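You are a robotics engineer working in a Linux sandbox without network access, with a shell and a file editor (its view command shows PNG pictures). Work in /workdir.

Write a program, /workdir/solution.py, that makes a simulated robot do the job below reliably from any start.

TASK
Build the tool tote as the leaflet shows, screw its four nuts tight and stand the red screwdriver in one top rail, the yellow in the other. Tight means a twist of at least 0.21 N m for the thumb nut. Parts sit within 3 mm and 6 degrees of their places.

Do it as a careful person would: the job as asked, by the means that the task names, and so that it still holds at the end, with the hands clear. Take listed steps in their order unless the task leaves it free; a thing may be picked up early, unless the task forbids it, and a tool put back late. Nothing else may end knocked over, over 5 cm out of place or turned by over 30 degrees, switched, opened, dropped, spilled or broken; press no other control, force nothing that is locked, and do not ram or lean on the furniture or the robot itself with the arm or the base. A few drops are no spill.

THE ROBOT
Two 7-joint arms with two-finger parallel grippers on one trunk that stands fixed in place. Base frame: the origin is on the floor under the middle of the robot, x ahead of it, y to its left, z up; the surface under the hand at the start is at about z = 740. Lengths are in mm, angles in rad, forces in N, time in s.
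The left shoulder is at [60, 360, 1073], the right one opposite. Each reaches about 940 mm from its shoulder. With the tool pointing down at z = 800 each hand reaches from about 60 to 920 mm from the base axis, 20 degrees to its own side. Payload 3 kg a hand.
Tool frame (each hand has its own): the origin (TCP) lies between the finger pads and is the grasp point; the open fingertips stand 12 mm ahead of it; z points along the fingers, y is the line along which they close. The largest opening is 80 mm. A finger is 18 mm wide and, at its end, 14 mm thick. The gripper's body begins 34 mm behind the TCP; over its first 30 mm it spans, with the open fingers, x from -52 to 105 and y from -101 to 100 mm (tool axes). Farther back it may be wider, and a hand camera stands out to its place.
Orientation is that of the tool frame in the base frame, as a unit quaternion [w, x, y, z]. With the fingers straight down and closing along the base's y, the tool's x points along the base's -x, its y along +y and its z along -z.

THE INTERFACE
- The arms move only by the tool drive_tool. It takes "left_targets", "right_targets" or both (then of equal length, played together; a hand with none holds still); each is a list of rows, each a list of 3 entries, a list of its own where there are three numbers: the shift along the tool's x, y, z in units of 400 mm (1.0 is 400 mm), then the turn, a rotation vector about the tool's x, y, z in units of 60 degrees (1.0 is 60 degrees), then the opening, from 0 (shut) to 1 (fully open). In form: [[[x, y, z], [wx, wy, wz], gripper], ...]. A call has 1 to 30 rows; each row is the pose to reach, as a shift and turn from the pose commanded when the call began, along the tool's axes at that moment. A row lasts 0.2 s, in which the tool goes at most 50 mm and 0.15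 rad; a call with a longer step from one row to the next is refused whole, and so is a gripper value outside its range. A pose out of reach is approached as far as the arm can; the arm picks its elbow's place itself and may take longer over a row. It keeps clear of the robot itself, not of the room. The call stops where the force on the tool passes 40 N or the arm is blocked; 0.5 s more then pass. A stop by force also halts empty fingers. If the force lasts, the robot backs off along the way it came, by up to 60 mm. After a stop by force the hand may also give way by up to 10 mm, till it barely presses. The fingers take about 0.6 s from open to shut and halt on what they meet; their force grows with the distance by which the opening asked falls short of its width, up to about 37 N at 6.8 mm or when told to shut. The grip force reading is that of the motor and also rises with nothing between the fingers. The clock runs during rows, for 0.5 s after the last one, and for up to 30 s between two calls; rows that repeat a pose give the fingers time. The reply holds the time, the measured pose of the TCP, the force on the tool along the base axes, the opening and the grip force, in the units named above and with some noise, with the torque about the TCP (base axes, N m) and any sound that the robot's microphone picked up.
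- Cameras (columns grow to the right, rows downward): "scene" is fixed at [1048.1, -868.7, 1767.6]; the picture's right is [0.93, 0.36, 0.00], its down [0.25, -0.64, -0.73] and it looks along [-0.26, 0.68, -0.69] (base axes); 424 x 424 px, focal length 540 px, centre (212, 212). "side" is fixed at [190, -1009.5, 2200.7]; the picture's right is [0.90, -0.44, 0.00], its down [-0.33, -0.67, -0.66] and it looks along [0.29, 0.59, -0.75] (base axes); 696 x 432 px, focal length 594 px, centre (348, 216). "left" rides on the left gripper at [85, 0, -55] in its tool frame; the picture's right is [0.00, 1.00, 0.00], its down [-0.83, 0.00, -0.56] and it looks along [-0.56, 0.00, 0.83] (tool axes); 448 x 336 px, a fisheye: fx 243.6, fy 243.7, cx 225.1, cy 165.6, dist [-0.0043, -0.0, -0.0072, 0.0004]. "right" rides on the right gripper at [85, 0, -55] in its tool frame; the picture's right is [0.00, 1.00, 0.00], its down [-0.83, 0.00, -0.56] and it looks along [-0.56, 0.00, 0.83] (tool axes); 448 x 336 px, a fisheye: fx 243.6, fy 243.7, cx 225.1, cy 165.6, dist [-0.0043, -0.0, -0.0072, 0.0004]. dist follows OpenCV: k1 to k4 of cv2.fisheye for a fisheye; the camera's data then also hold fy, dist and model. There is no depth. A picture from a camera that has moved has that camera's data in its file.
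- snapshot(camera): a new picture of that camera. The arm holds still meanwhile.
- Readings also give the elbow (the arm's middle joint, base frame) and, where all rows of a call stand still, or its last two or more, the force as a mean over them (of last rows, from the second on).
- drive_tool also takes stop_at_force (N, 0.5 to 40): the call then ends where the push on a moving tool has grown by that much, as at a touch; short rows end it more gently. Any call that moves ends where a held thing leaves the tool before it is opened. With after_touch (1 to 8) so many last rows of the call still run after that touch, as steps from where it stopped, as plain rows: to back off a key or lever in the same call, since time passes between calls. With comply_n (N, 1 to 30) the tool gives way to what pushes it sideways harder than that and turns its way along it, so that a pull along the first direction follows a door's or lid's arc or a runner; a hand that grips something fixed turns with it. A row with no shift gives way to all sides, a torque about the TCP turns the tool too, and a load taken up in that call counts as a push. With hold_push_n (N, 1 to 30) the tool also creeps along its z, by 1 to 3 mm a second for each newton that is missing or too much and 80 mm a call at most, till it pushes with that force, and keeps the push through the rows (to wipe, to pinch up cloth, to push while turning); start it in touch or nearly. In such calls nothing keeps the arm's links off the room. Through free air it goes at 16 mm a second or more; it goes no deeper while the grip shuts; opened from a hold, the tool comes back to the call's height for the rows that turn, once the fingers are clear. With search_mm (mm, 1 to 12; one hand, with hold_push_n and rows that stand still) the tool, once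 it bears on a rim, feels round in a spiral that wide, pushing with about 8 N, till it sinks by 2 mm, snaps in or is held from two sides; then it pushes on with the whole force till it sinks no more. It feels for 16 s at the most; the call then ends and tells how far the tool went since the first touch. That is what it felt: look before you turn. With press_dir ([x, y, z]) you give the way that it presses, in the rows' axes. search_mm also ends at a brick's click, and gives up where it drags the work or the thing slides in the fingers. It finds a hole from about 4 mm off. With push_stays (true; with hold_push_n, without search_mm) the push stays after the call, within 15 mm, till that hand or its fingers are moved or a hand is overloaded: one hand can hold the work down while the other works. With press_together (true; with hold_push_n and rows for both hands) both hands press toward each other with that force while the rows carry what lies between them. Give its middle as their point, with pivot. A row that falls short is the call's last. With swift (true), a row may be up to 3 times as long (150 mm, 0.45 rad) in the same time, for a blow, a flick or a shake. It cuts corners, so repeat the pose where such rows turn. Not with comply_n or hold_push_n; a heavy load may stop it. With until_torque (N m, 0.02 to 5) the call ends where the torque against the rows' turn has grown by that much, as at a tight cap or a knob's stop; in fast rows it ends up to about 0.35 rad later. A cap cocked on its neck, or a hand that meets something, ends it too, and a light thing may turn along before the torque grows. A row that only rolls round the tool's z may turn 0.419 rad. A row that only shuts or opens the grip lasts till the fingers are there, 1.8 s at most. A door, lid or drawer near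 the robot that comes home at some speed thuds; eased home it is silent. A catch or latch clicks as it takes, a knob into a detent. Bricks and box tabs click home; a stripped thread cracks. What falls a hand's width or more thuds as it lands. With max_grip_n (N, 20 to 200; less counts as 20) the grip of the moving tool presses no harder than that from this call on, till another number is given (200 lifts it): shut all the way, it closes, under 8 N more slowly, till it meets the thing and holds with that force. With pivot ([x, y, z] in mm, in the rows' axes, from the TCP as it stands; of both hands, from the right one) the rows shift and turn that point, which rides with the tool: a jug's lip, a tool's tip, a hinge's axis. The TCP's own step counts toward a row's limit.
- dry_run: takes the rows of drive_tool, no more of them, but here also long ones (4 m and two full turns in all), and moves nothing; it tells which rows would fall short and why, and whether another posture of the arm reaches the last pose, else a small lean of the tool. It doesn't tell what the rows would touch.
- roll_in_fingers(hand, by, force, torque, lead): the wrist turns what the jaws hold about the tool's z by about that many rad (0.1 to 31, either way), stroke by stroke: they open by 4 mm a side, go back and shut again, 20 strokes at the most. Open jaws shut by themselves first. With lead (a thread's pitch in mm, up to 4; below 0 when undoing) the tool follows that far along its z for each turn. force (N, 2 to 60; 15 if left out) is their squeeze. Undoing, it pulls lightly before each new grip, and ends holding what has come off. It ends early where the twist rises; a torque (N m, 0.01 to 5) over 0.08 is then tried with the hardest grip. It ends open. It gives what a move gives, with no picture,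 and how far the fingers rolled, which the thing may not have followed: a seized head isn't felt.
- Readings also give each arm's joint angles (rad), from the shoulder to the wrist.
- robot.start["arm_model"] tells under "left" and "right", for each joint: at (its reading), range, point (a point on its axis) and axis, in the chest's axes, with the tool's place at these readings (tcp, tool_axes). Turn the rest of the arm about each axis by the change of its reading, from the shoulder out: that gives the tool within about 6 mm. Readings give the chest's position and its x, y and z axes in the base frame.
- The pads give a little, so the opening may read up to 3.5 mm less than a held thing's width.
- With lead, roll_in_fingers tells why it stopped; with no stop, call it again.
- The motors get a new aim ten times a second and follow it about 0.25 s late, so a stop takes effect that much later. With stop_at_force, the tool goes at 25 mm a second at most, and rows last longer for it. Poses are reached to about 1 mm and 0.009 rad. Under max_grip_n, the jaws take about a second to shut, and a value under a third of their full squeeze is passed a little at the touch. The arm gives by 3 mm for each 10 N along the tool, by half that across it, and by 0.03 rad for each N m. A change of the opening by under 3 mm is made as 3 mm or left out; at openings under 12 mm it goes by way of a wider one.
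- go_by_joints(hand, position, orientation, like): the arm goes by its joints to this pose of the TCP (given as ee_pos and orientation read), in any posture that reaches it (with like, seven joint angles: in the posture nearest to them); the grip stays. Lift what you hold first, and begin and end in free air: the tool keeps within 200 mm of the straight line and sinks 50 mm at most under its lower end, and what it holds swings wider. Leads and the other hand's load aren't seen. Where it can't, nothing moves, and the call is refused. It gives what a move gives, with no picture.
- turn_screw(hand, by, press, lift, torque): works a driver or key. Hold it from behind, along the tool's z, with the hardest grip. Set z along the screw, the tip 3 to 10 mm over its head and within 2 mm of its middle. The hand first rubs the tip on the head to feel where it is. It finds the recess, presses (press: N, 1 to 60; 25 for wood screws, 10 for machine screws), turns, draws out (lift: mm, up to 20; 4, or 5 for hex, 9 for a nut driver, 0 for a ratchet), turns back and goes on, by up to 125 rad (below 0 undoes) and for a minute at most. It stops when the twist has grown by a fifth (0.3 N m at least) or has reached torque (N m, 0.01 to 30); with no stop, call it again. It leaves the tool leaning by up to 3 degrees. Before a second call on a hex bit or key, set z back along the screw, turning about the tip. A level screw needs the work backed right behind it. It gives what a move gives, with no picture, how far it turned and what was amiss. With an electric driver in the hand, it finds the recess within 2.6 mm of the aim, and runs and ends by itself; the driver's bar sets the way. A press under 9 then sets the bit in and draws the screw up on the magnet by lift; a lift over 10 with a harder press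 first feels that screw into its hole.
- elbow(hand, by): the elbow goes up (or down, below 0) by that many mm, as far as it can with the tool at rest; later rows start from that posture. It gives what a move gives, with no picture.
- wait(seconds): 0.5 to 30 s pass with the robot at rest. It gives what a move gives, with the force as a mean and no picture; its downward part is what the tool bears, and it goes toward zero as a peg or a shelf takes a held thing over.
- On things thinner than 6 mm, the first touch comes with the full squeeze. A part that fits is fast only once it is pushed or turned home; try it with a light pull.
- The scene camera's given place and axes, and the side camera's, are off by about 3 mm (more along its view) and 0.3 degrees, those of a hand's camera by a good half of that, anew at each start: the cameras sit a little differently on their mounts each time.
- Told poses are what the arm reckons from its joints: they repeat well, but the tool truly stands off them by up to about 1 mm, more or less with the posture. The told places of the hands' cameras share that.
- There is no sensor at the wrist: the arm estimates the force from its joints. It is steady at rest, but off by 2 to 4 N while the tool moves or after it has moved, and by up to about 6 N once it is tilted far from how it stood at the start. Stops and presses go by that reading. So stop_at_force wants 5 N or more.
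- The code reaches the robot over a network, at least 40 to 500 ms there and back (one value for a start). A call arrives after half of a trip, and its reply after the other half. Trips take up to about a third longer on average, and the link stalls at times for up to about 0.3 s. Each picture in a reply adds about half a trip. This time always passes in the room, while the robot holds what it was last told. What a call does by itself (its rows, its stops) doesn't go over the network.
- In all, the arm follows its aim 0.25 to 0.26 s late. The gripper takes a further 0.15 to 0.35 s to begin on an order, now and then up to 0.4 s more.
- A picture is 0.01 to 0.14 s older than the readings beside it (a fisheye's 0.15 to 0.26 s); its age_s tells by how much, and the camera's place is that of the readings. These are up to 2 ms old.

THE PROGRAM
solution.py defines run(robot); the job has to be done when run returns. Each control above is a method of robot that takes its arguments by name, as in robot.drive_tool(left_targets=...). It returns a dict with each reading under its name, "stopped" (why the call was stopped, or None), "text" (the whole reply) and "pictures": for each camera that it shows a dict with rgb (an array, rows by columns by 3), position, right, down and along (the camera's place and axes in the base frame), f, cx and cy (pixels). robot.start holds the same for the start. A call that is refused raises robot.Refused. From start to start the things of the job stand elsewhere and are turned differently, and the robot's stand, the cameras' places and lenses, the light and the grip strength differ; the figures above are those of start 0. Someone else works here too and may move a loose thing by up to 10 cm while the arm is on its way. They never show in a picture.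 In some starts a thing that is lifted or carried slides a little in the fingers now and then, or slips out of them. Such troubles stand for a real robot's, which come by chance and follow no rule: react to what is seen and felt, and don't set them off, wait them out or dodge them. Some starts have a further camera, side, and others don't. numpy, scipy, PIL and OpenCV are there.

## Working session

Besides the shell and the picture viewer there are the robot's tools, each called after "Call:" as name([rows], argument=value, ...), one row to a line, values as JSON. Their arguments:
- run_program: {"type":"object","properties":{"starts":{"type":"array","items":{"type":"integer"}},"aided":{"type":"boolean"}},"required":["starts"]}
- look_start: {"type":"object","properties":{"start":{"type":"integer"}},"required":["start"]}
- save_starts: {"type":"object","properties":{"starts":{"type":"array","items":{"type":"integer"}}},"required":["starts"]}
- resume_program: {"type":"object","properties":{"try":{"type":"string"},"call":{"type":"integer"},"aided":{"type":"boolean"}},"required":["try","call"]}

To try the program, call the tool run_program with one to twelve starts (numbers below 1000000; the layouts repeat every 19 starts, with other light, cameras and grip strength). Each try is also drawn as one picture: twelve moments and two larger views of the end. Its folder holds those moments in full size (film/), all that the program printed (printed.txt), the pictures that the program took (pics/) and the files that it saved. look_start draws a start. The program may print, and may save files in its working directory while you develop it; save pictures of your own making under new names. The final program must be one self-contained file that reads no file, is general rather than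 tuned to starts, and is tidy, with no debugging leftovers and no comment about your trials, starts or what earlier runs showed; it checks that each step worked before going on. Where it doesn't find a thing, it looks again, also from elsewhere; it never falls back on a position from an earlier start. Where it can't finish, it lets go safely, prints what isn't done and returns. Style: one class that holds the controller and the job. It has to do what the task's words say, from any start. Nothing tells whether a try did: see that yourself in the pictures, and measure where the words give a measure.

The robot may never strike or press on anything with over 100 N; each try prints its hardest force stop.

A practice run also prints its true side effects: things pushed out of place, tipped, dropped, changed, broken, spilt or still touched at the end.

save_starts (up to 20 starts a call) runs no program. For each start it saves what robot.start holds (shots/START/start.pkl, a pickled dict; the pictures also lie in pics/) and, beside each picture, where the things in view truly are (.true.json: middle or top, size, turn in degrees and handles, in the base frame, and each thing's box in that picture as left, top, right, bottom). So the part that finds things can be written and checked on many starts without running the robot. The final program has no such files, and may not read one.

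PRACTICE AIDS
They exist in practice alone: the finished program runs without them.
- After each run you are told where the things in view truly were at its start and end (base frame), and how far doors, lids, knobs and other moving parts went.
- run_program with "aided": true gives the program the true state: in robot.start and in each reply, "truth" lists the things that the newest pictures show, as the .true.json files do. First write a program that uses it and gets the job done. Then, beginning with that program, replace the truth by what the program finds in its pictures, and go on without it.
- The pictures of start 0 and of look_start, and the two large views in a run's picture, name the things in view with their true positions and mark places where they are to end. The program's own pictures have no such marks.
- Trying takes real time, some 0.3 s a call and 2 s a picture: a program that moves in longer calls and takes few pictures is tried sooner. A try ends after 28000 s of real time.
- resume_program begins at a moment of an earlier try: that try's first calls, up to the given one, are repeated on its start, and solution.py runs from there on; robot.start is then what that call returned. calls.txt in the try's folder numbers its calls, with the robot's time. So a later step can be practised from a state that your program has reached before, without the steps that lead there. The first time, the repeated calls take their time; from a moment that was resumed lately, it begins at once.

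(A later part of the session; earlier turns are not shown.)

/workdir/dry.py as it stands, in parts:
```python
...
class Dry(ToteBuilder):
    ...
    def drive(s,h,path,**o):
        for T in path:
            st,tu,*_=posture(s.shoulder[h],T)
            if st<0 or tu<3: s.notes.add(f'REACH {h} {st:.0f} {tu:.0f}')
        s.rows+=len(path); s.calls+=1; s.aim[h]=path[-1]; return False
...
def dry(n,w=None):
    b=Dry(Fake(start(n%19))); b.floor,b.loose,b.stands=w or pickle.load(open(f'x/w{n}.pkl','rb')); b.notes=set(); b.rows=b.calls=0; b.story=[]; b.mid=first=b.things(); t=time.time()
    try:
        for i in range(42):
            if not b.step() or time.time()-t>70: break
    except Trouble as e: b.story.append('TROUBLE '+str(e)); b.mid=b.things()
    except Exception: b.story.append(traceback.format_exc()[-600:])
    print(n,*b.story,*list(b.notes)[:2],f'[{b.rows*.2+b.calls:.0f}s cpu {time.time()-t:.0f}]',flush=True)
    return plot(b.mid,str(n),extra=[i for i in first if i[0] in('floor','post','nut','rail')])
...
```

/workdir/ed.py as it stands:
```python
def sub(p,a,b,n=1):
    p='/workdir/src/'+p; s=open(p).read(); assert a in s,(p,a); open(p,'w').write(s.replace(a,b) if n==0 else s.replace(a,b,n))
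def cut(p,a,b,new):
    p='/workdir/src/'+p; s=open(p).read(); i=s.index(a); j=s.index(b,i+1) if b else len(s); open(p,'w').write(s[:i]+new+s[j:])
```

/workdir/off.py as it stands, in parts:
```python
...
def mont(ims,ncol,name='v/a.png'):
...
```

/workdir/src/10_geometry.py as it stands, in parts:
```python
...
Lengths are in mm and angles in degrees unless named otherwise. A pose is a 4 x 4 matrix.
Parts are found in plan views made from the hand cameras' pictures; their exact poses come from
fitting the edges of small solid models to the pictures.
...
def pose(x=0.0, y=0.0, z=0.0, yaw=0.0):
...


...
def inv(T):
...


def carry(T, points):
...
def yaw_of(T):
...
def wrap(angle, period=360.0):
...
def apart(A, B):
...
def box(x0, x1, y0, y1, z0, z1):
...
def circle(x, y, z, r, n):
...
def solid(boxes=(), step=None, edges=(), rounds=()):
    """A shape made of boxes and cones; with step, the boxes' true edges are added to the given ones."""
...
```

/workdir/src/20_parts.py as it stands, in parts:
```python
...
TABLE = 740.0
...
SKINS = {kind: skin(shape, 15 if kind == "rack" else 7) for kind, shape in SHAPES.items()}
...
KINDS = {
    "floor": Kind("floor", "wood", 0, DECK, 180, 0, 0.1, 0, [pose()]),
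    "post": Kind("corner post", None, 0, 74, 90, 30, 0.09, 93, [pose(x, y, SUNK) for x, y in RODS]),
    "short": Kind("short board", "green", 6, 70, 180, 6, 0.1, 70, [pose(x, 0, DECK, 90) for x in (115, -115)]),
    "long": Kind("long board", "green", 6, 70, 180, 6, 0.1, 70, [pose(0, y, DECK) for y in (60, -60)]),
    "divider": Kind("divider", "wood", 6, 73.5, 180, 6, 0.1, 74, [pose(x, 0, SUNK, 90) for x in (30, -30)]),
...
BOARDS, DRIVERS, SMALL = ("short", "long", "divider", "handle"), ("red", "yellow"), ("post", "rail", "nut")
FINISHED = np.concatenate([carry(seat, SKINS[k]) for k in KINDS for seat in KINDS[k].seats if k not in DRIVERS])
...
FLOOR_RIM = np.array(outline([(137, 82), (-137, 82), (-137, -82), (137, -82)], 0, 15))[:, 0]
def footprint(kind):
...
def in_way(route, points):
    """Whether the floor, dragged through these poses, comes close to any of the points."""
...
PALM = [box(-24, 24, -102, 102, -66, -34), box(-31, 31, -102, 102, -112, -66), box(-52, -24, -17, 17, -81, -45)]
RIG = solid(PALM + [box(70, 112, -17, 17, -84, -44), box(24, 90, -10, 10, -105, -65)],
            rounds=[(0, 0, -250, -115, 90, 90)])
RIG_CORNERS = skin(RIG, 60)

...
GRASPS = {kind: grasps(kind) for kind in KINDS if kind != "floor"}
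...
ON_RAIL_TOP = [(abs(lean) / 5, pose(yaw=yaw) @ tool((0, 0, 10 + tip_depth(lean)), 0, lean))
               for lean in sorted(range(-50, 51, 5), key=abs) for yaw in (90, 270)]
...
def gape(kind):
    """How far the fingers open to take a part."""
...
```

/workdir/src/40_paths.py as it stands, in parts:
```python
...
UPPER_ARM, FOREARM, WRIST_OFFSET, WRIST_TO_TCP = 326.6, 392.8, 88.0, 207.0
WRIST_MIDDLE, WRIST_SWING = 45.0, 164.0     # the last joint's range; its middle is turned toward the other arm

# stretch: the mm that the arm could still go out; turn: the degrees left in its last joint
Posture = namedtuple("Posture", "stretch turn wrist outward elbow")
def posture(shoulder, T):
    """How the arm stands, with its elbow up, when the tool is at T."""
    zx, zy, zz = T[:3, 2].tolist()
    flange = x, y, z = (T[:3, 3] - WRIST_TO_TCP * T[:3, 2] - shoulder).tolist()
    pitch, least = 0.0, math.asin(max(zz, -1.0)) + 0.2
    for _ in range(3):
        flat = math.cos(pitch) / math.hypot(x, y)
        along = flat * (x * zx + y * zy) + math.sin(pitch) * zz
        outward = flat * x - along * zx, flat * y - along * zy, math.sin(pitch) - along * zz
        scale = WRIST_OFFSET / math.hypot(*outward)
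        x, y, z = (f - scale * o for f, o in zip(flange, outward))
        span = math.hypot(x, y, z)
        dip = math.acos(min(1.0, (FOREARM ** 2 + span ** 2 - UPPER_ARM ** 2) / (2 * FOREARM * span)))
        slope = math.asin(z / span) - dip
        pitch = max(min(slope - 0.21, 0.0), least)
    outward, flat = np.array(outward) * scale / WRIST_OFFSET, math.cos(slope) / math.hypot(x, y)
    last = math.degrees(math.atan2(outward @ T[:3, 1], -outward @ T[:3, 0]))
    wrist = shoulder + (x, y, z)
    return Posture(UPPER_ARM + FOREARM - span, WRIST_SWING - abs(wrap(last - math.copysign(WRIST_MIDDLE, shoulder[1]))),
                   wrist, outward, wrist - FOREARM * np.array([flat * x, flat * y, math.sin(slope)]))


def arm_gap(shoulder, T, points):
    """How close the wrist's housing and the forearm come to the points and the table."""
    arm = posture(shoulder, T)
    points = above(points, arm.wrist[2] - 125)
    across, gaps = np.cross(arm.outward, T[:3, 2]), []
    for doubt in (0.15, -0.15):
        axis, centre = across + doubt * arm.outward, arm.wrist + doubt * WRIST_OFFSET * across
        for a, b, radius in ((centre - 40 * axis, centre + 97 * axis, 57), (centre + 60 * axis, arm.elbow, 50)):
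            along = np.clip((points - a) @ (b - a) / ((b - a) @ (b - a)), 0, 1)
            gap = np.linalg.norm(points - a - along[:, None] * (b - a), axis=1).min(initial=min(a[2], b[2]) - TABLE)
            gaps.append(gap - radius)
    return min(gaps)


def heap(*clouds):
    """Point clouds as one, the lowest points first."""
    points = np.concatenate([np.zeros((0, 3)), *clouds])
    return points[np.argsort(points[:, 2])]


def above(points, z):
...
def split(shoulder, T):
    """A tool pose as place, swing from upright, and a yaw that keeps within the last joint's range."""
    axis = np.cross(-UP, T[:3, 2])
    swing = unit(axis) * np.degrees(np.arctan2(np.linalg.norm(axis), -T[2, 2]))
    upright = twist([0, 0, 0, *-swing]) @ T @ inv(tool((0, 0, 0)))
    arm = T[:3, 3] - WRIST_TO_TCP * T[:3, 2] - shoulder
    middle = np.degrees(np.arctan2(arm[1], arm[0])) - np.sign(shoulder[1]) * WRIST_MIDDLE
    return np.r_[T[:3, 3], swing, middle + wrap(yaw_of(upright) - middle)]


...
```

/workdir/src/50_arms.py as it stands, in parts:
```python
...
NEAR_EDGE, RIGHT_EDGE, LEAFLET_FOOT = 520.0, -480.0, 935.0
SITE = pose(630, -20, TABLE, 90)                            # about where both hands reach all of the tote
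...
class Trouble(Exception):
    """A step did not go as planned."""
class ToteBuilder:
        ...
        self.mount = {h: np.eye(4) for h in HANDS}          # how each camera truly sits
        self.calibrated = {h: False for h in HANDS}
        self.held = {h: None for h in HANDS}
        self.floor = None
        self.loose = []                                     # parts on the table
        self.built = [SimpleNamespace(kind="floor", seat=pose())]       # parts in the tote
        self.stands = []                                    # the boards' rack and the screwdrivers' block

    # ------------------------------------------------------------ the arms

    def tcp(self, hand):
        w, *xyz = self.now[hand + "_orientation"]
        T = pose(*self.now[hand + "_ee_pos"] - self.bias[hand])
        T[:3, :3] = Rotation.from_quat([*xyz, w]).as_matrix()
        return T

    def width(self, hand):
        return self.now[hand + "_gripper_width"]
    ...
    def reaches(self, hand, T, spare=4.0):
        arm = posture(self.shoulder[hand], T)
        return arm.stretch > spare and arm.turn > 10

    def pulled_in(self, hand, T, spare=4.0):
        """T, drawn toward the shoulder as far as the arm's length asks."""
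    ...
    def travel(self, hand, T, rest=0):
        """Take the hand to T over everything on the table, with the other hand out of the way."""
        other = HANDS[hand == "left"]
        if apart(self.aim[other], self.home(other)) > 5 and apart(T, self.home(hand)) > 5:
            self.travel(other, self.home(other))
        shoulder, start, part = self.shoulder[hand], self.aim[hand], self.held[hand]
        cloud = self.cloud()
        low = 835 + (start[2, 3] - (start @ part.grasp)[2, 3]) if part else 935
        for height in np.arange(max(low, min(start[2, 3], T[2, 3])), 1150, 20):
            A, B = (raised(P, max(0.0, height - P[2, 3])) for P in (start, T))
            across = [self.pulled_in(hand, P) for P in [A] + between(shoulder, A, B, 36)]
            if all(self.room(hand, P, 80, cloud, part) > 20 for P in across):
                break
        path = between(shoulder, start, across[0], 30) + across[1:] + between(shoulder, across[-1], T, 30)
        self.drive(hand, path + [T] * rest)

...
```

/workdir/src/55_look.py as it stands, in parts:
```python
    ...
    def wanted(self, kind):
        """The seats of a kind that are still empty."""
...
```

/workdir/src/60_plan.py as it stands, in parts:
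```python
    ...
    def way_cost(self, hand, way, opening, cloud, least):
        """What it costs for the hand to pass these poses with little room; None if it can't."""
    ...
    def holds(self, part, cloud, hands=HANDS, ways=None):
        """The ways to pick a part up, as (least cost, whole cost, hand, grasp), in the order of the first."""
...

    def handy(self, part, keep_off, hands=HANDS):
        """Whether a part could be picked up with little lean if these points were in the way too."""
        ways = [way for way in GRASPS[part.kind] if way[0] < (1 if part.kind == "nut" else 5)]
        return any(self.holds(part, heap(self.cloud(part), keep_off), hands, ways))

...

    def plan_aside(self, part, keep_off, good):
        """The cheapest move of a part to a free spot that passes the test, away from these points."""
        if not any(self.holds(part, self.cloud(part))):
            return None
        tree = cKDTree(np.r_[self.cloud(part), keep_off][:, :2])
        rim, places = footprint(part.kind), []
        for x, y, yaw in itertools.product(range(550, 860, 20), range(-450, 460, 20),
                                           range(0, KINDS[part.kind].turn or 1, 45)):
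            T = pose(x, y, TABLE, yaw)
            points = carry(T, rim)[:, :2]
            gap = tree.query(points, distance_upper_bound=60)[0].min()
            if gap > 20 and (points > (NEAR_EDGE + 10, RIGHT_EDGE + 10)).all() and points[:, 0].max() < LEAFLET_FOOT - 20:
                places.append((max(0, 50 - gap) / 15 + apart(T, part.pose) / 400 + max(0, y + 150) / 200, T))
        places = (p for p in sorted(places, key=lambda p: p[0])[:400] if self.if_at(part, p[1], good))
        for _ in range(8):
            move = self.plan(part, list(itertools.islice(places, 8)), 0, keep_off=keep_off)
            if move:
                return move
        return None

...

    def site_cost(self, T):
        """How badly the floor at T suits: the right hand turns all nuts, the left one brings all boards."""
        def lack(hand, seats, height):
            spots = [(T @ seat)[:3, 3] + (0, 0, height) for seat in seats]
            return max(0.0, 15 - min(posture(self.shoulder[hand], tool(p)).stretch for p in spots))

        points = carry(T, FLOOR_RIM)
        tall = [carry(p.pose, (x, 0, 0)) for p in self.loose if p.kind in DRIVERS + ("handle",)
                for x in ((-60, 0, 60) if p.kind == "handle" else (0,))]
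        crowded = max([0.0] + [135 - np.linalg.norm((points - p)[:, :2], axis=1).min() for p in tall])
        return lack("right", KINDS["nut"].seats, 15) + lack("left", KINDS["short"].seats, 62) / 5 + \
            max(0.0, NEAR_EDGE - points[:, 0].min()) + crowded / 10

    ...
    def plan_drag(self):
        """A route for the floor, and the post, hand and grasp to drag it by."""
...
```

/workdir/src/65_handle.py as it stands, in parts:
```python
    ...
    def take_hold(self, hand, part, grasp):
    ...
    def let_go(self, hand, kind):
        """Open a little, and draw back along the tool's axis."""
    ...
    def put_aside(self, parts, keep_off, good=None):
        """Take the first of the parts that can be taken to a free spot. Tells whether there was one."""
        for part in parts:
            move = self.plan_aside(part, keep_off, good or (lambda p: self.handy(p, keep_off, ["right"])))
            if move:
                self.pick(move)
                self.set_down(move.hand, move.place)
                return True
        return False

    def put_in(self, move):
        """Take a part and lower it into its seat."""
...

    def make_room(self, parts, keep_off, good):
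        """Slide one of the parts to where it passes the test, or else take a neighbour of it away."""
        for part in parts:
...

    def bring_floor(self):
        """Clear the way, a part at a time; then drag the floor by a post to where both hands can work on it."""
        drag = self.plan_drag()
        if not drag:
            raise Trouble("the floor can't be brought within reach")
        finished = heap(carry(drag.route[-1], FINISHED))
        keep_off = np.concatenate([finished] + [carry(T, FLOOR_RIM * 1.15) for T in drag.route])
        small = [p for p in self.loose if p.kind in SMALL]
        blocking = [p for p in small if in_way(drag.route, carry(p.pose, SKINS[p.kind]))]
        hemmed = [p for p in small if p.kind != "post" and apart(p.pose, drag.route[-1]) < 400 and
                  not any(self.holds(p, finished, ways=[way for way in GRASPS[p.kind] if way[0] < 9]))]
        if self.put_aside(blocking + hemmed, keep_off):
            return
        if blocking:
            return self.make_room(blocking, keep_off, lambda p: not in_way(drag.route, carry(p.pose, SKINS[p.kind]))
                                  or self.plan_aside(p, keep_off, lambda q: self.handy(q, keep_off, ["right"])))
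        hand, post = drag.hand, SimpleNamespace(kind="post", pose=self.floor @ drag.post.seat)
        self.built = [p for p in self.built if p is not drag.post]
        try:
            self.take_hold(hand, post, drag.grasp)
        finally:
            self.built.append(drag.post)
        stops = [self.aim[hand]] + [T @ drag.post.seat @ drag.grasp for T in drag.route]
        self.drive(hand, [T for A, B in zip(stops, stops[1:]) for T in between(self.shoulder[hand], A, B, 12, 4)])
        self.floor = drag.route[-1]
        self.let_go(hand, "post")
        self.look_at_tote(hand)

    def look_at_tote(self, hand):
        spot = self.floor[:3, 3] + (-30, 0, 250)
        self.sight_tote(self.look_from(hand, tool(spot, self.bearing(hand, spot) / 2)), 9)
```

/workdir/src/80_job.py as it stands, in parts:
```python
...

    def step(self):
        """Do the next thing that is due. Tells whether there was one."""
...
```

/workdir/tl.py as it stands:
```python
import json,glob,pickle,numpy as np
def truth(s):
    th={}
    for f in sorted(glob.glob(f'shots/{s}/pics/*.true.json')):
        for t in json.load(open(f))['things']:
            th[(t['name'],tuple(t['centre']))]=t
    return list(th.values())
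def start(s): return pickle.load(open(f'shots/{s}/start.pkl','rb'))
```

```bash
cd /workdir && python - <<'E'
from ed import *
cut('20_parts.py','RIG = solid','RIG_CORNERS','''RIG = solid(PALM + [box(70, 112, -17, 17, -84, -44), box(24, 90, -10, 10, -105, -65), box(-95, 0, -36, 36, -158, -100)],
            rounds=[(0, 0, -260, -100, 48, 48)])
''')
cut('40_paths.py','def arm_gap','def heap','''def arm_gap(shoulder, T, points):
    """How close the wrist's housing and the forearm come to the points and the table."""
    arm = posture(shoulder, T)
    axis = np.cross(arm.outward, T[:3, 2])
    points = above(points, arm.wrist[2] - 125) - arm.wrist
    along = points @ axis
    around = np.sqrt(np.maximum((points ** 2).sum(1) - along ** 2, 0))
    gaps = [np.hypot(np.maximum(np.abs(along - 40) - 100, 0), np.maximum(around - 56, 0)).min(initial=99),
            arm.wrist[2] - 56 + min(140 * axis[2], -60 * axis[2]) - TABLE]
    for start in (20 * axis, 90 * axis):
        run = arm.elbow - arm.wrist - start
        share = np.clip((points - start) @ run / (run @ run), 0, 1)
        gaps.append(np.linalg.norm(points - start - share[:, None] * run, axis=1).min(initial=150) - 52)
    return min(gaps)


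''')
E
OMP_NUM_THREADS=1 python t.py | sed 's/np.float64//g'
```

```text
0 rail [874. -76.] [[753.0, -293.0], [710.0, -217.0]]
0 rail [874. -76.] [[753.0, -293.0], [710.0, -217.0]] ((7.9), 8, 'r', 25, 11, 6, [716.0, -127.0, 916.0]) ((7.9), 8, 'r', 25, 11, 6, [716.0, -127.0, 916.0])
0 nut [ 899. -208.] [[753.0, -293.0], [710.0, -217.0]] ((-3.4), -3, 'r', 20, 15, 3, [749.0, -238.0, 920.0]) ((-5.8), -6, 'r', 20, 0, 2, [748.0, -229.0, 921.0])
0 nut [ 873. -275.] [[753.0, -293.0], [710.0, -217.0]] ((10.1), 10, 'r', 10, -30, 7, [756.0, -274.0, 947.0]) ((5.7), 10, 'r', 10, 30, 10, [755.0, -296.0, 945.0])
1 post [869.  -7.] [[942.0, -349.0], [960.0, -264.0]] (25, 98, 'l', 35, -21, 6, [695.0, 71.0, 926.0]) (25, 98, 'l', 40, -21, 12, [688.0, 77.0, 909.0])
1 nut [874. -73.] [[942.0, -349.0], [960.0, -264.0]] ((23.5), 35, 'r', 35, -15, 5, [706.0, -107.0, 901.0]) ((23.5), 39, 'r', 35, 0, 14, [702.0, -131.0, 888.0])
2 nut [ 815. -312.] [[876.0, -301.0], [878.0, -213.0]] ((8.7), 98, 'r', 25, 0, 106, [649.0, -325.0, 907.0]) ((8.7), 98, 'r', 25, 15, 104, [652.0, -314.0, 911.0])
2 nut [ 884. -401.] [[876.0, -301.0], [878.0, -213.0]] ((17.5), 75, 'r', 35, 30, 39, [719.0, -400.0, 910.0]) ((17.5), 69, 'r', 40, 30, 44, [712.0, -401.0, 902.0])
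4 nut [ 835. -419.] [[858.0, -337.0], [874.0, -250.0]] (25, 83, 'r', 30, 30, 75, [685.0, -407.0, 924.0]) ((23.5), 85, 'r', 35, 30, 82, [675.0, -412.0, 915.0])
4 nut [ 783. -358.] [[858.0, -337.0], [874.0, -250.0]] ((21.4), 38, 'r', 35, -30, 138, [618.0, -359.0, 910.0]) ((18.7), 58, 'r', 30, -30, 131, [628.0, -363.0, 920.0])
4 nut [ 902. -130.] [[858.0, -337.0], [874.0, -250.0]] ((3.0), 13, 'r', 40, -15, 4, [721.0, -159.0, 886.0]) ((0.0), 45, 'r', 35, 0, 7, [722.0, -176.0, 883.0])
6 nut [ 827. -312.] [[865.0, -224.0], [915.0, -152.0]] ((18.9), 98, 'r', 15, 15, 73, [690.0, -322.0, 934.0]) ((18.9), 98, 'r', 15, 15, 73, [690.0, -322.0, 934.0])
8 post [ 901. -133.] [[951.0, -326.0], [953.0, -238.0]] ((17.5), 46, 'r', 55, 20, 32, [688.0, -184.0, 856.0]) ((14.6), 66, 'r', 50, 20, 33, [693.0, -183.0, 874.0])
9 nut [ 906. -180.] [[801.0, -287.0], [789.0, -201.0]] ((0.0), 0, 'r', 40, -15, 13, [725.0, -210.0, 887.0]) ((0.0), 6, 'r', 40, 0, 18, [718.0, -232.0, 869.0])
11 nut [ 885. -186.] [[861.0, -343.0], [896.0, -263.0]] ((11.7), 39, 'r', 35, -30, 16, [723.0, -190.0, 912.0]) ((11.3), 23, 'r', 40, -30, 19, [720.0, -191.0, 908.0])
11 nut [ 782. -338.] [[861.0, -343.0], [896.0, -263.0]] ((21.7), 50, 'r', 35, -45, 123, [637.0, -317.0, 927.0]) ((19.3), 69, 'r', 30, -45, 117, [646.0, -326.0, 935.0])
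14 nut [ 937. -314.] [[736.0, -452.0], [775.0, -373.0]] ((-0.8), 0, 'r', 50, 0, 11, [722.0, -328.0, 823.0]) ((-11.6), 0, 'r', 45, 0, 11, [729.0, -328.0, 841.0])
14 nut [ 873. -381.] [[736.0, -452.0], [775.0, -373.0]] ((3.9), 12, 'r', 10, -30, 13, [755.0, -368.0, 946.0]) ((3.8), 7, 'r', 15, -30, 24, [741.0, -366.0, 937.0])
16 nut [ 902. -118.] [[929.0, -311.0], [929.0, -223.0]] ((11.8), 19, 'r', 40, 0, 8, [716.0, -172.0, 870.0]) ((1.2), 45, 'r', 35, 0, 3, [723.0, -165.0, 883.0])
```

```bash
cd /workdir && ls runs/010_start0/pics | head -20; cat start0/pics/000_scene.json | head -c 600; python - <<'E'
from off import *
import PIL.Image
print(PIL.Image.open('runs/010_start0/film/05_13s.png').size)
E
```

```text
000_left.json
000_left.png
000_right.json
000_right.png
000_scene.json
000_scene.png
000_side.json
000_side.png
006_right.json
006_right.png
011_right.json
011_right.png
014_right.json
014_right.png
019_right.json
019_right.png
{"position": [1048.1, -868.7, 1767.6], "right": [0.933, 0.3599, 0.0], "down": [0.2478, -0.6424, -0.7252], "along": [-0.261, 0.6766, -0.6886], "f": 540.1, "cx": 212.0, "cy": 212.0, "age_s": 0.076}(640, 400)
```

```bash
cd /workdir && python - <<'E'
from ed import *
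sub('40_paths.py','''    return min(gaps)


def heap''','''    return min(gaps) - 4


def heap''')
sub('40_paths.py','''# stretch: the mm that the arm could still go out; turn: the degrees left in its last joint''','''# stretch: the mm that the arm could still go out; turn: the last joint's angle from its middle''')
sub('40_paths.py','''    return Posture(UPPER_ARM + FOREARM - span, WRIST_SWING - abs(wrap(last - math.copysign(WRIST_MIDDLE, shoulder[1]))),
''','''    return Posture(UPPER_ARM + FOREARM - span, wrap(last - math.copysign(WRIST_MIDDLE, shoulder[1])),
''')
sub('40_paths.py','''    middle = np.degrees(np.arctan2(arm[1], arm[0])) - np.sign(shoulder[1]) * WRIST_MIDDLE
    return np.r_[T[:3, 3], swing, middle + wrap(yaw_of(upright) - middle)]''','''    about = np.degrees(np.arctan2(arm[1], arm[0])) - np.sign(shoulder[1]) * WRIST_MIDDLE - posture(shoulder, T).turn
    return np.r_[T[:3, 3], swing, about + wrap(yaw_of(upright) - about)]''')
sub('50_arms.py','arm.turn > 10','abs(arm.turn) < WRIST_SWING - 15')
sub('50_arms.py','''        self.drive(hand, path + [T] * rest)''','''        self.drive(hand, [self.pulled_in(hand, P, 2) for P in path] + [T] * rest)''')
cut('60_plan.py','    def handy','    def plan_aside','''    def handy(self, part, keep_off):
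        """Whether the right hand could pick a part up with little lean if these points were in the way too."""
        ways = [way for way in GRASPS[part.kind] if way[0] < (1 if part.kind == "nut" else 5)]
        return any(self.holds(part, heap(self.cloud(part), keep_off), ["right"], ways))

    def hemmed(self, part, tote):
        """Whether the screwdrivers and the finished tote will leave the hands too little room at a part."""
        fixed = heap(tote, *(carry(p.pose, SKINS[p.kind]) for p in self.loose + self.stands
                             if p.kind in DRIVERS + ("block",)))
        return not any(whole - least < 2.2 and least < 9 for least, whole, _, _ in self.holds(part, fixed))

    def if_moved(self, parts, shift, test, part):
        """What the test would say of a part if these parts were shifted."""
        poses = [p.pose for p in parts]
        for p in parts:
            p.pose = shift @ p.pose
        answer = test(part)
        for p, T in zip(parts, poses):
            p.pose = T
        return answer

    def if_at(self, part, place, test):
        return self.if_moved([part], place @ inv(part.pose), test, part)

''')
sub('60_plan.py','''    def site_cost(''','''    def block_load(self):
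        """The screwdrivers' block and the screwdrivers in it."""
        return [p for p in self.stands + self.loose if p.kind in ("block",) + DRIVERS]

    def plan_pull(self, shift):
        """A pull of the screwdrivers' block along its length, by the screwdriver that goes ahead."""
        block, *drivers = load = self.block_load()
        driver = max(drivers, key=lambda p: p.pose[:2, 3] @ shift)
        route = [pose(*shift * share) for share in (0.25, 0.5, 0.75, 1.0)]
        rims = np.array([carry(T @ block.pose, footprint("block"))[:, :2] for T in route])
        around, cloud = self.cloud(*load), self.cloud(driver)
        inside = (rims[..., 1].min() > RIGHT_EDGE - 30) and rims[..., 0].min() > NEAR_EDGE
        if inside and cKDTree(around[:, :2]).query(rims)[0].min() > 8:
            for _, _, hand, grasp in self.holds(driver, cloud):
                if self.way_cost(hand, [T @ driver.pose @ grasp for T in route], gape("red"), around, 4) is not None:
                    return SimpleNamespace(part=driver, hand=hand, grasp=grasp, shift=route[-1])
        return None

    def site_cost(''')
sub('65_handle.py','good or (lambda p: self.handy(p, keep_off, ["right"]))','good or (lambda p: self.handy(p, keep_off))')
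cut('65_handle.py','    def make_room','        hand, post = drag.hand','''    def pull_block(self, move):
        hand, driver = move.hand, move.part
        self.take_hold(hand, driver, move.grasp)
        start = self.aim[hand]
        self.move(hand, move.shift @ start, step=8, stop_at_force=12)
        for part in self.block_load():
            part.pose = pose(*(self.aim[hand] - start)[:2, 3]) @ part.pose
        self.let_go(hand, driver.kind)

    def shift_block(self, part):
        """Pull the screwdrivers' block aside if only that lets a hand get at the part."""
        def in_reach(p):
            ways = GRASPS[p.kind] + (ON_RAIL_TOP if p.kind == "rail" else [])
            return any(whole - least < 2.2 for least, whole, _, _ in self.holds(p, self.cloud(p), ways=ways))

        load = self.block_load()
        if len(load) == 3 and not in_reach(part):
            for length, side in itertools.product((40, 70, 100, 130), (1, -1)):
                shift = load[0].pose[:2, 0] * side * length
                move = self.if_moved(load, pose(*shift), in_reach, part) and self.plan_pull(shift)
                if move:
                    self.block_home = load[0].pose if self.block_home is None else self.block_home
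                    self.pull_block(move)
                    return True
        return False

    def return_block(self):
        """Pull the screwdrivers' block back to where it stood."""
        block = self.block_load()[0]
        along = block.pose[:2, 0]
        move = self.plan_pull(along * (along @ (self.block_home - block.pose)[:2, 3]))
        if not move:
            raise Trouble("the screwdrivers' block can't be put back")
        self.pull_block(move)
        self.block_home = None

    def kept_free(self, route):
        """Points that parts must not be put near: the floor's route, the tote at its end, the block's way back."""
        points = [carry(route[-1], FINISHED)] + [carry(T, FLOOR_RIM * 1.15) for T in route]
        if self.block_home is not None:
            points.append(carry(self.block_home, SKINS["block"]))
        return np.concatenate(points)

    def make_room(self, parts, keep_off, good):
        """Do one thing that brings one of the parts nearer to passing the test. Tells whether there was one."""
        for part in parts:
            slide = {"long": self.slide_board, "rail": self.slide_rail}.get(part.kind)
            if (slide and slide(part, good)) or (part.kind in SMALL and self.shift_block(part)):
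                return True
        for part in parts:
            around = carry(part.pose, circle(0, 0, 0, 130, 30) + circle(0, 0, 0, 65, 15))[:, 0]
            near = [p for p in self.loose if p.kind in SMALL and p is not part and
                    apart(p.pose, part.pose) < (150 if p.kind == "post" else 110)]
            if self.put_aside(sorted(near, key=lambda p: apart(p.pose, part.pose)), np.r_[keep_off, around]):
                return True
        return False

    def clear_way(self, route):
        """Move one part that lies on the floor's route or would be out of reach later. Tells whether there was one."""
        keep_off, tote = self.kept_free(route), carry(route[-1], FINISHED)
        small = [p for p in self.loose if p.kind in SMALL]
        blocking = [p for p in small if len(route) > 1 and in_way(route, carry(p.pose, SKINS[p.kind]))]
        parts = blocking + [p for p in small if not any(p is b for b in blocking) and self.hemmed(p, tote)]

        def good(part):
            return (not in_way(route, carry(part.pose, SKINS[part.kind])) and not self.hemmed(part, tote)) or \\
                self.plan_aside(part, keep_off, lambda p: self.handy(p, keep_off))

        if self.put_aside(parts, keep_off) or self.make_room(parts, keep_off, good):
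            return True
        if blocking:
            raise Trouble(f"a {KINDS[blocking[0].kind].name} lies in the floor's way")
        return False

    def drag_floor(self, drag):
        """Drag the floor by one of its posts."""
''')
cut('80_job.py','    def step',None,'''    def bring_floor(self):
        """Do the next thing that leads to the floor lying where both hands can work on it, with room around."""
        if self.drag is None and self.site_cost(self.floor) > 25:
            self.drag = self.plan_drag()
            if not self.drag:
                raise Trouble("the floor can't be brought within reach")
        if self.clear_way(self.drag.route if self.drag else [self.floor]):
            return
        if self.block_home is not None:
            self.return_block()
        elif self.drag:
            self.drag_floor(self.drag)
            self.drag = None
        else:
            self.sited = True

    def step(self):
        """Do the next thing that is due. Tells whether there was one."""
        kind = next((kind for kind in KINDS if self.wanted(kind)), None)
        if not kind:
            return False
        parts = [p for p in self.loose if p.kind == kind]
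        move = min(filter(None, map(self.plan_seat, parts)), default=None,
                   key=lambda m: m.cost + apart(m.part.pose, SITE) / 200)
        keep_off = self.kept_free([self.floor])
        if len(self.built) > 1 and not self.sited and not (kind == "post" and move and move.cost < 4):
            self.bring_floor()
        elif kind in DRIVERS and self.block_home is not None:
            self.return_block()
        elif move:
            self.put_in(move)
        elif not (kind in SMALL and self.put_aside(parts, keep_off, self.plan_seat)
                  or self.make_room(parts, keep_off, self.plan_seat)):
            raise Trouble(f"a {KINDS[kind].name} can't be brought to its place")
        return True

''')
sub('50_arms.py','''
    # ------------------------------------------------------------ the arms''','''        self.block_home = None                              # where the block stood, while it is pulled aside
        self.drag = None                                    # how the floor is going to be dragged
        self.sited = False                                  # whether the floor lies where it is to stay

    # ------------------------------------------------------------ the arms''')
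s=open('dry.py').read()
s=s.replace("if st<0 or tu<3:","if st<0 or abs(tu)>161:").replace("range(42)","range(50)")
s=s.replace("    def look_at_tote","    def pull_block(s,m): s.story.append(f'PULL{np.hypot(*m.shift[:2,3]):.0f}'); ToteBuilder.pull_block(s,m)\n    def look_at_tote")
s=s.replace("    print(n,*b.story,","    st=' '.join(b.story).replace('shL shL loL','..').replace('slide-loL60/10 loL diL diL','..').replace('slide-loL60/0 loL diL diL','..')\n    print(n,st,")
open('dry.py','w').write(s)
E
timeout 570 bash dry.sh || cat x/o1 x/o2
```

```text
0 poR poL poR/5 poL/10 slide-raL30/15 raR> slide-raX PULL100 nuR>/40$14 slide-raR67/25 raR>$6 PULL40 PULL140 slide-raR30/0 raR>/10$9 DRAG(630,10,100|3) .. .. haL raR raR/5$5 nuR nuR nuR nuR>/10$5 nuR reR yeR [842s cpu 21]
1 poR poR poL raR>/15$7 nuR> DRAG(612,-30,90|0) poL>/35$10 poR nuR>/35$12 .. .. haL raR raR nuR nuR nuR>/5 nuR nuR>/5 nuR reR/30$8 yeR/40$9 [749s cpu 19]
2 poR poL poR> raR>$5 DRAG(630,-50,100|0) poR poR .. .. haL raR raR>/10$7 raR nuR nuR nuR>/25$8 nuR nuR>/15$6 nuR reR/5 yeR/10 [722s cpu 17]
3 poR poR slide-raR30/0 raR> DRAG(650,-10,-70|0) poR poR/25$7 .. .. haL raR raR nuR nuR nuR nuR reR/10 yeR/10 [613s cpu 12]
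4 poR poR raR> raR> PULL40 nuR>/40$14 PULL40 PULL0 DRAG(612,10,90|0) poR poR .. .. haL raR raR nuR nuR nuR nuR reR yeR/10 [718s cpu 18]
5 poR poL nuR> nuR> slide-raR30/10 raR>$4 raR>/20$10 DRAG(630,10,100|0) poR poR .. .. haL raR raR nuR nuR nuR>/10$4 nuR nuR>/10 nuR reR/10 yeR/20$5 [747s cpu 29]
6 poL poR poR raR> nuR> nuR> raR> DRAG(612,-10,90|0) poR .. .. haL raR raR nuR nuR nuR nuR reR/5 yeR/30$7 [706s cpu 21]
7 poR poR raR> DRAG(630,-90,-100|0) poR poR/15$5 .. .. haL raR raR nuR nuR>/15 nuR nuR>/10 nuR nuR>/5 nuR reR yeR [671s cpu 18]
8 poR poR poR/5 nuR> nuR> poR>/30$9 DRAG(630,10,100|0) poR .. .. haL raR raR/5 nuR nuR nuR nuR reR/35$10 yeR/40$9 [654s cpu 15]
9 poL poR raR> nuR> raR>$6 DRAG(612,30,90|1) poR poR .. .. haL raR raR>$5 raR nuR nuR nuL>/20$8 nuR TROUBLE a thumb nut can't be brought to its place [645s cpu 22]
10 poR poR/10 raR> raR>$5 nuR> DRAG(612,-30,90|0) poR poR .. .. haL/6$7 raR raR nuR nuR nuR nuL>/25$9 nuR reR yeR/10 [707s cpu 27]
11 poR poR raR>/5$7 DRAG(630,-30,80|0) poR poR .. .. haL raR raR nuR nuR nuR nuR>/20$7 nuR reR yeR/15 [624s cpu 10]
12 poR poR/5 raR> DRAG(650,10,110|0) poR poR/15$5 .. .. haL raR raR nuR nuR nuR nuR>/15$6 nuR reR/20$5 yeR/20$5 REACH left -3 56 REACH left -2 56 [639s cpu 15]
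13 poR poR DRAG(612,10,90|0) poR poR/20$6 .. .. haL raR raR nuR nuR nuR nuR reR/25$8 yeR/20$5 [582s cpu 8]
14 poL poR poR raR>$5 DRAG(630,-70,80|0) poR .. .. haL raR raR>/5$5 raR nuR nuR TROUBLE a thumb nut can't be brought to its place [537s cpu 17]
15 poR poR poR DRAG(612,10,-90|0) poR/20$6 .. .. haL raR raR nuR nuR nuR nuR reR/25$6 yeR/30$8 [573s cpu 10]
16 poR poR raR> nuR>/40$14 DRAG(630,-30,80|0) poR poR .. .. haL raR raR nuR nuR nuR nuR reR/25$7 yeR/30$7 [646s cpu 18]
17 poR poR nuR> slide-raR90/0 [100s cpu 71]
18 poR poR poR> raR> nuR> poR> nuR>/20$7 DRAG(650,10,-70|0) poR poR .. .. haL raR raR nuR nuR nuR nuR>/15$6 nuR reR yeR [727s cpu 21]
```

```bash
cd /workdir && cat > t.py <<'E'
from dry import *
for n in (9,14):
    b=load(n); load_=b.block_load(); print(n,load_[0].pose[:2,3],yaw_of(load_[0].pose),[(p.kind,p.pose[:2,3].round().tolist()) for p in b.loose if p.kind in SMALL])
    for part in b.loose:
        if part.kind=='nut' and part.pose[0,3]>860:
            for L in (0,40,70,100,130,160,-40,-70,-100,-130,-160):
                shift=load_[0].pose[:2,0]*L
                r=b.if_moved(load_,pose(*shift),lambda p:min([(round(w-l,1),l,h) for l,w,h,_ in b.holds(p,b.cloud(p))],default=None),part)
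                print(part.pose[:2,3].round(),L,r,bool(L and b.plan_pull(shift)))
E
OMP_NUM_THREADS=1 python t.py | sed 's/np.float64//g'
```

```text
9 [ 795. -244.] 97.94347181059041 [('post', [586.0, -165.0]), ('post', [755.0, -360.0]), ('post', [653.0, -226.0]), ('post', [667.0, 12.0]), ('rail', [845.0, -51.0]), ('rail', [665.0, -92.0]), ('nut', [631.0, -301.0]), ('nut', [826.0, 11.0]), ('nut', [553.0, -40.0]), ('nut', [906.0, -180.0])]
[ 906. -180.] 0 None False
[ 906. -180.] 40 None True
[ 906. -180.] 70 None True
[ 906. -180.] 100 None False
[ 906. -180.] 130 None False
[ 906. -180.] 160 None False
[ 906. -180.] -40 None True
[ 906. -180.] -70 None True
[ 906. -180.] -100 None True
[ 906. -180.] -130 None True
[ 906. -180.] -160 None True
14 [ 755.5 -412.5] 63.72578784527257 [('post', [565.0, -378.0]), ('post', [556.0, -259.0]), ('post', [615.0, -291.0]), ('post', [572.0, 92.0]), ('rail', [570.0, -56.0]), ('rail', [800.0, -285.0]), ('nut', [633.0, -489.0]), ('nut', [669.0, -545.0]), ('nut', [937.0, -314.0]), ('nut', [873.0, -381.0])]
[ 937. -314.] 0 None False
[ 937. -314.] 40 None False
[ 937. -314.] 70 None False
[ 937. -314.] 100 None False
[ 937. -314.] 130 None False
[ 937. -314.] 160 None False
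[ 937. -314.] -40 None False
[ 937. -314.] -70 None False
[ 937. -314.] -100 None False
[ 937. -314.] -130 None False
[ 937. -314.] -160 None False
[ 873. -381.] 0 None False
[ 873. -381.] 40 None False
[ 873. -381.] 70 None False
[ 873. -381.] 100 None False
[ 873. -381.] 130 None False
[ 873. -381.] 160 ((1.2), 2.0, 'right') False
[ 873. -381.] -40 ((1.5), 2.0, 'right') False
[ 873. -381.] -70 ((1.4), 2.0, 'right') False
[ 873. -381.] -100 ((0.7), 2.0, 'right') False
[ 873. -381.] -130 ((0.0), 3.0, 'right') False
[ 873. -381.] -160 ((0.0), 3.0, 'right') False
```

```bash
cd /workdir && cat > t.py <<'E'
from off import *
ims=[]
for s in range(19):
    st=start(s); c=st['pictures']['scene']; im=np.array(c['rgb'])[:,:,::-1].copy()
    Rm=np.array([c['right'],c['down'],c['along']]); 
    xs,ys=np.meshgrid(np.arange(1200,820,-2.5),np.arange(500,-560,-2.5),indexing='ij')
    q=(np.stack([xs,ys,0*xs+740],-1)-c['position'])@Rm.T
    uv=(q[...,:2]/q[...,2:]*c['f']+(c['cx'],c['cy'])).astype(np.float32)
    o=cv2.remap(im,uv,None,cv2.INTER_CUBIC)
    for x in (900,950,1000): o[int((1200-x)/2.5),::4]=(255,0,255)
    for y in (-400,-200,0,200,400): o[::4,int((500-y)/2.5)]=(255,0,255)
    cv2.putText(o,str(s),(3,14),0,.5,(0,255,255)); ims.append(o)
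mont(ims,3)
E
python t.py
```

```text
(no output)
```

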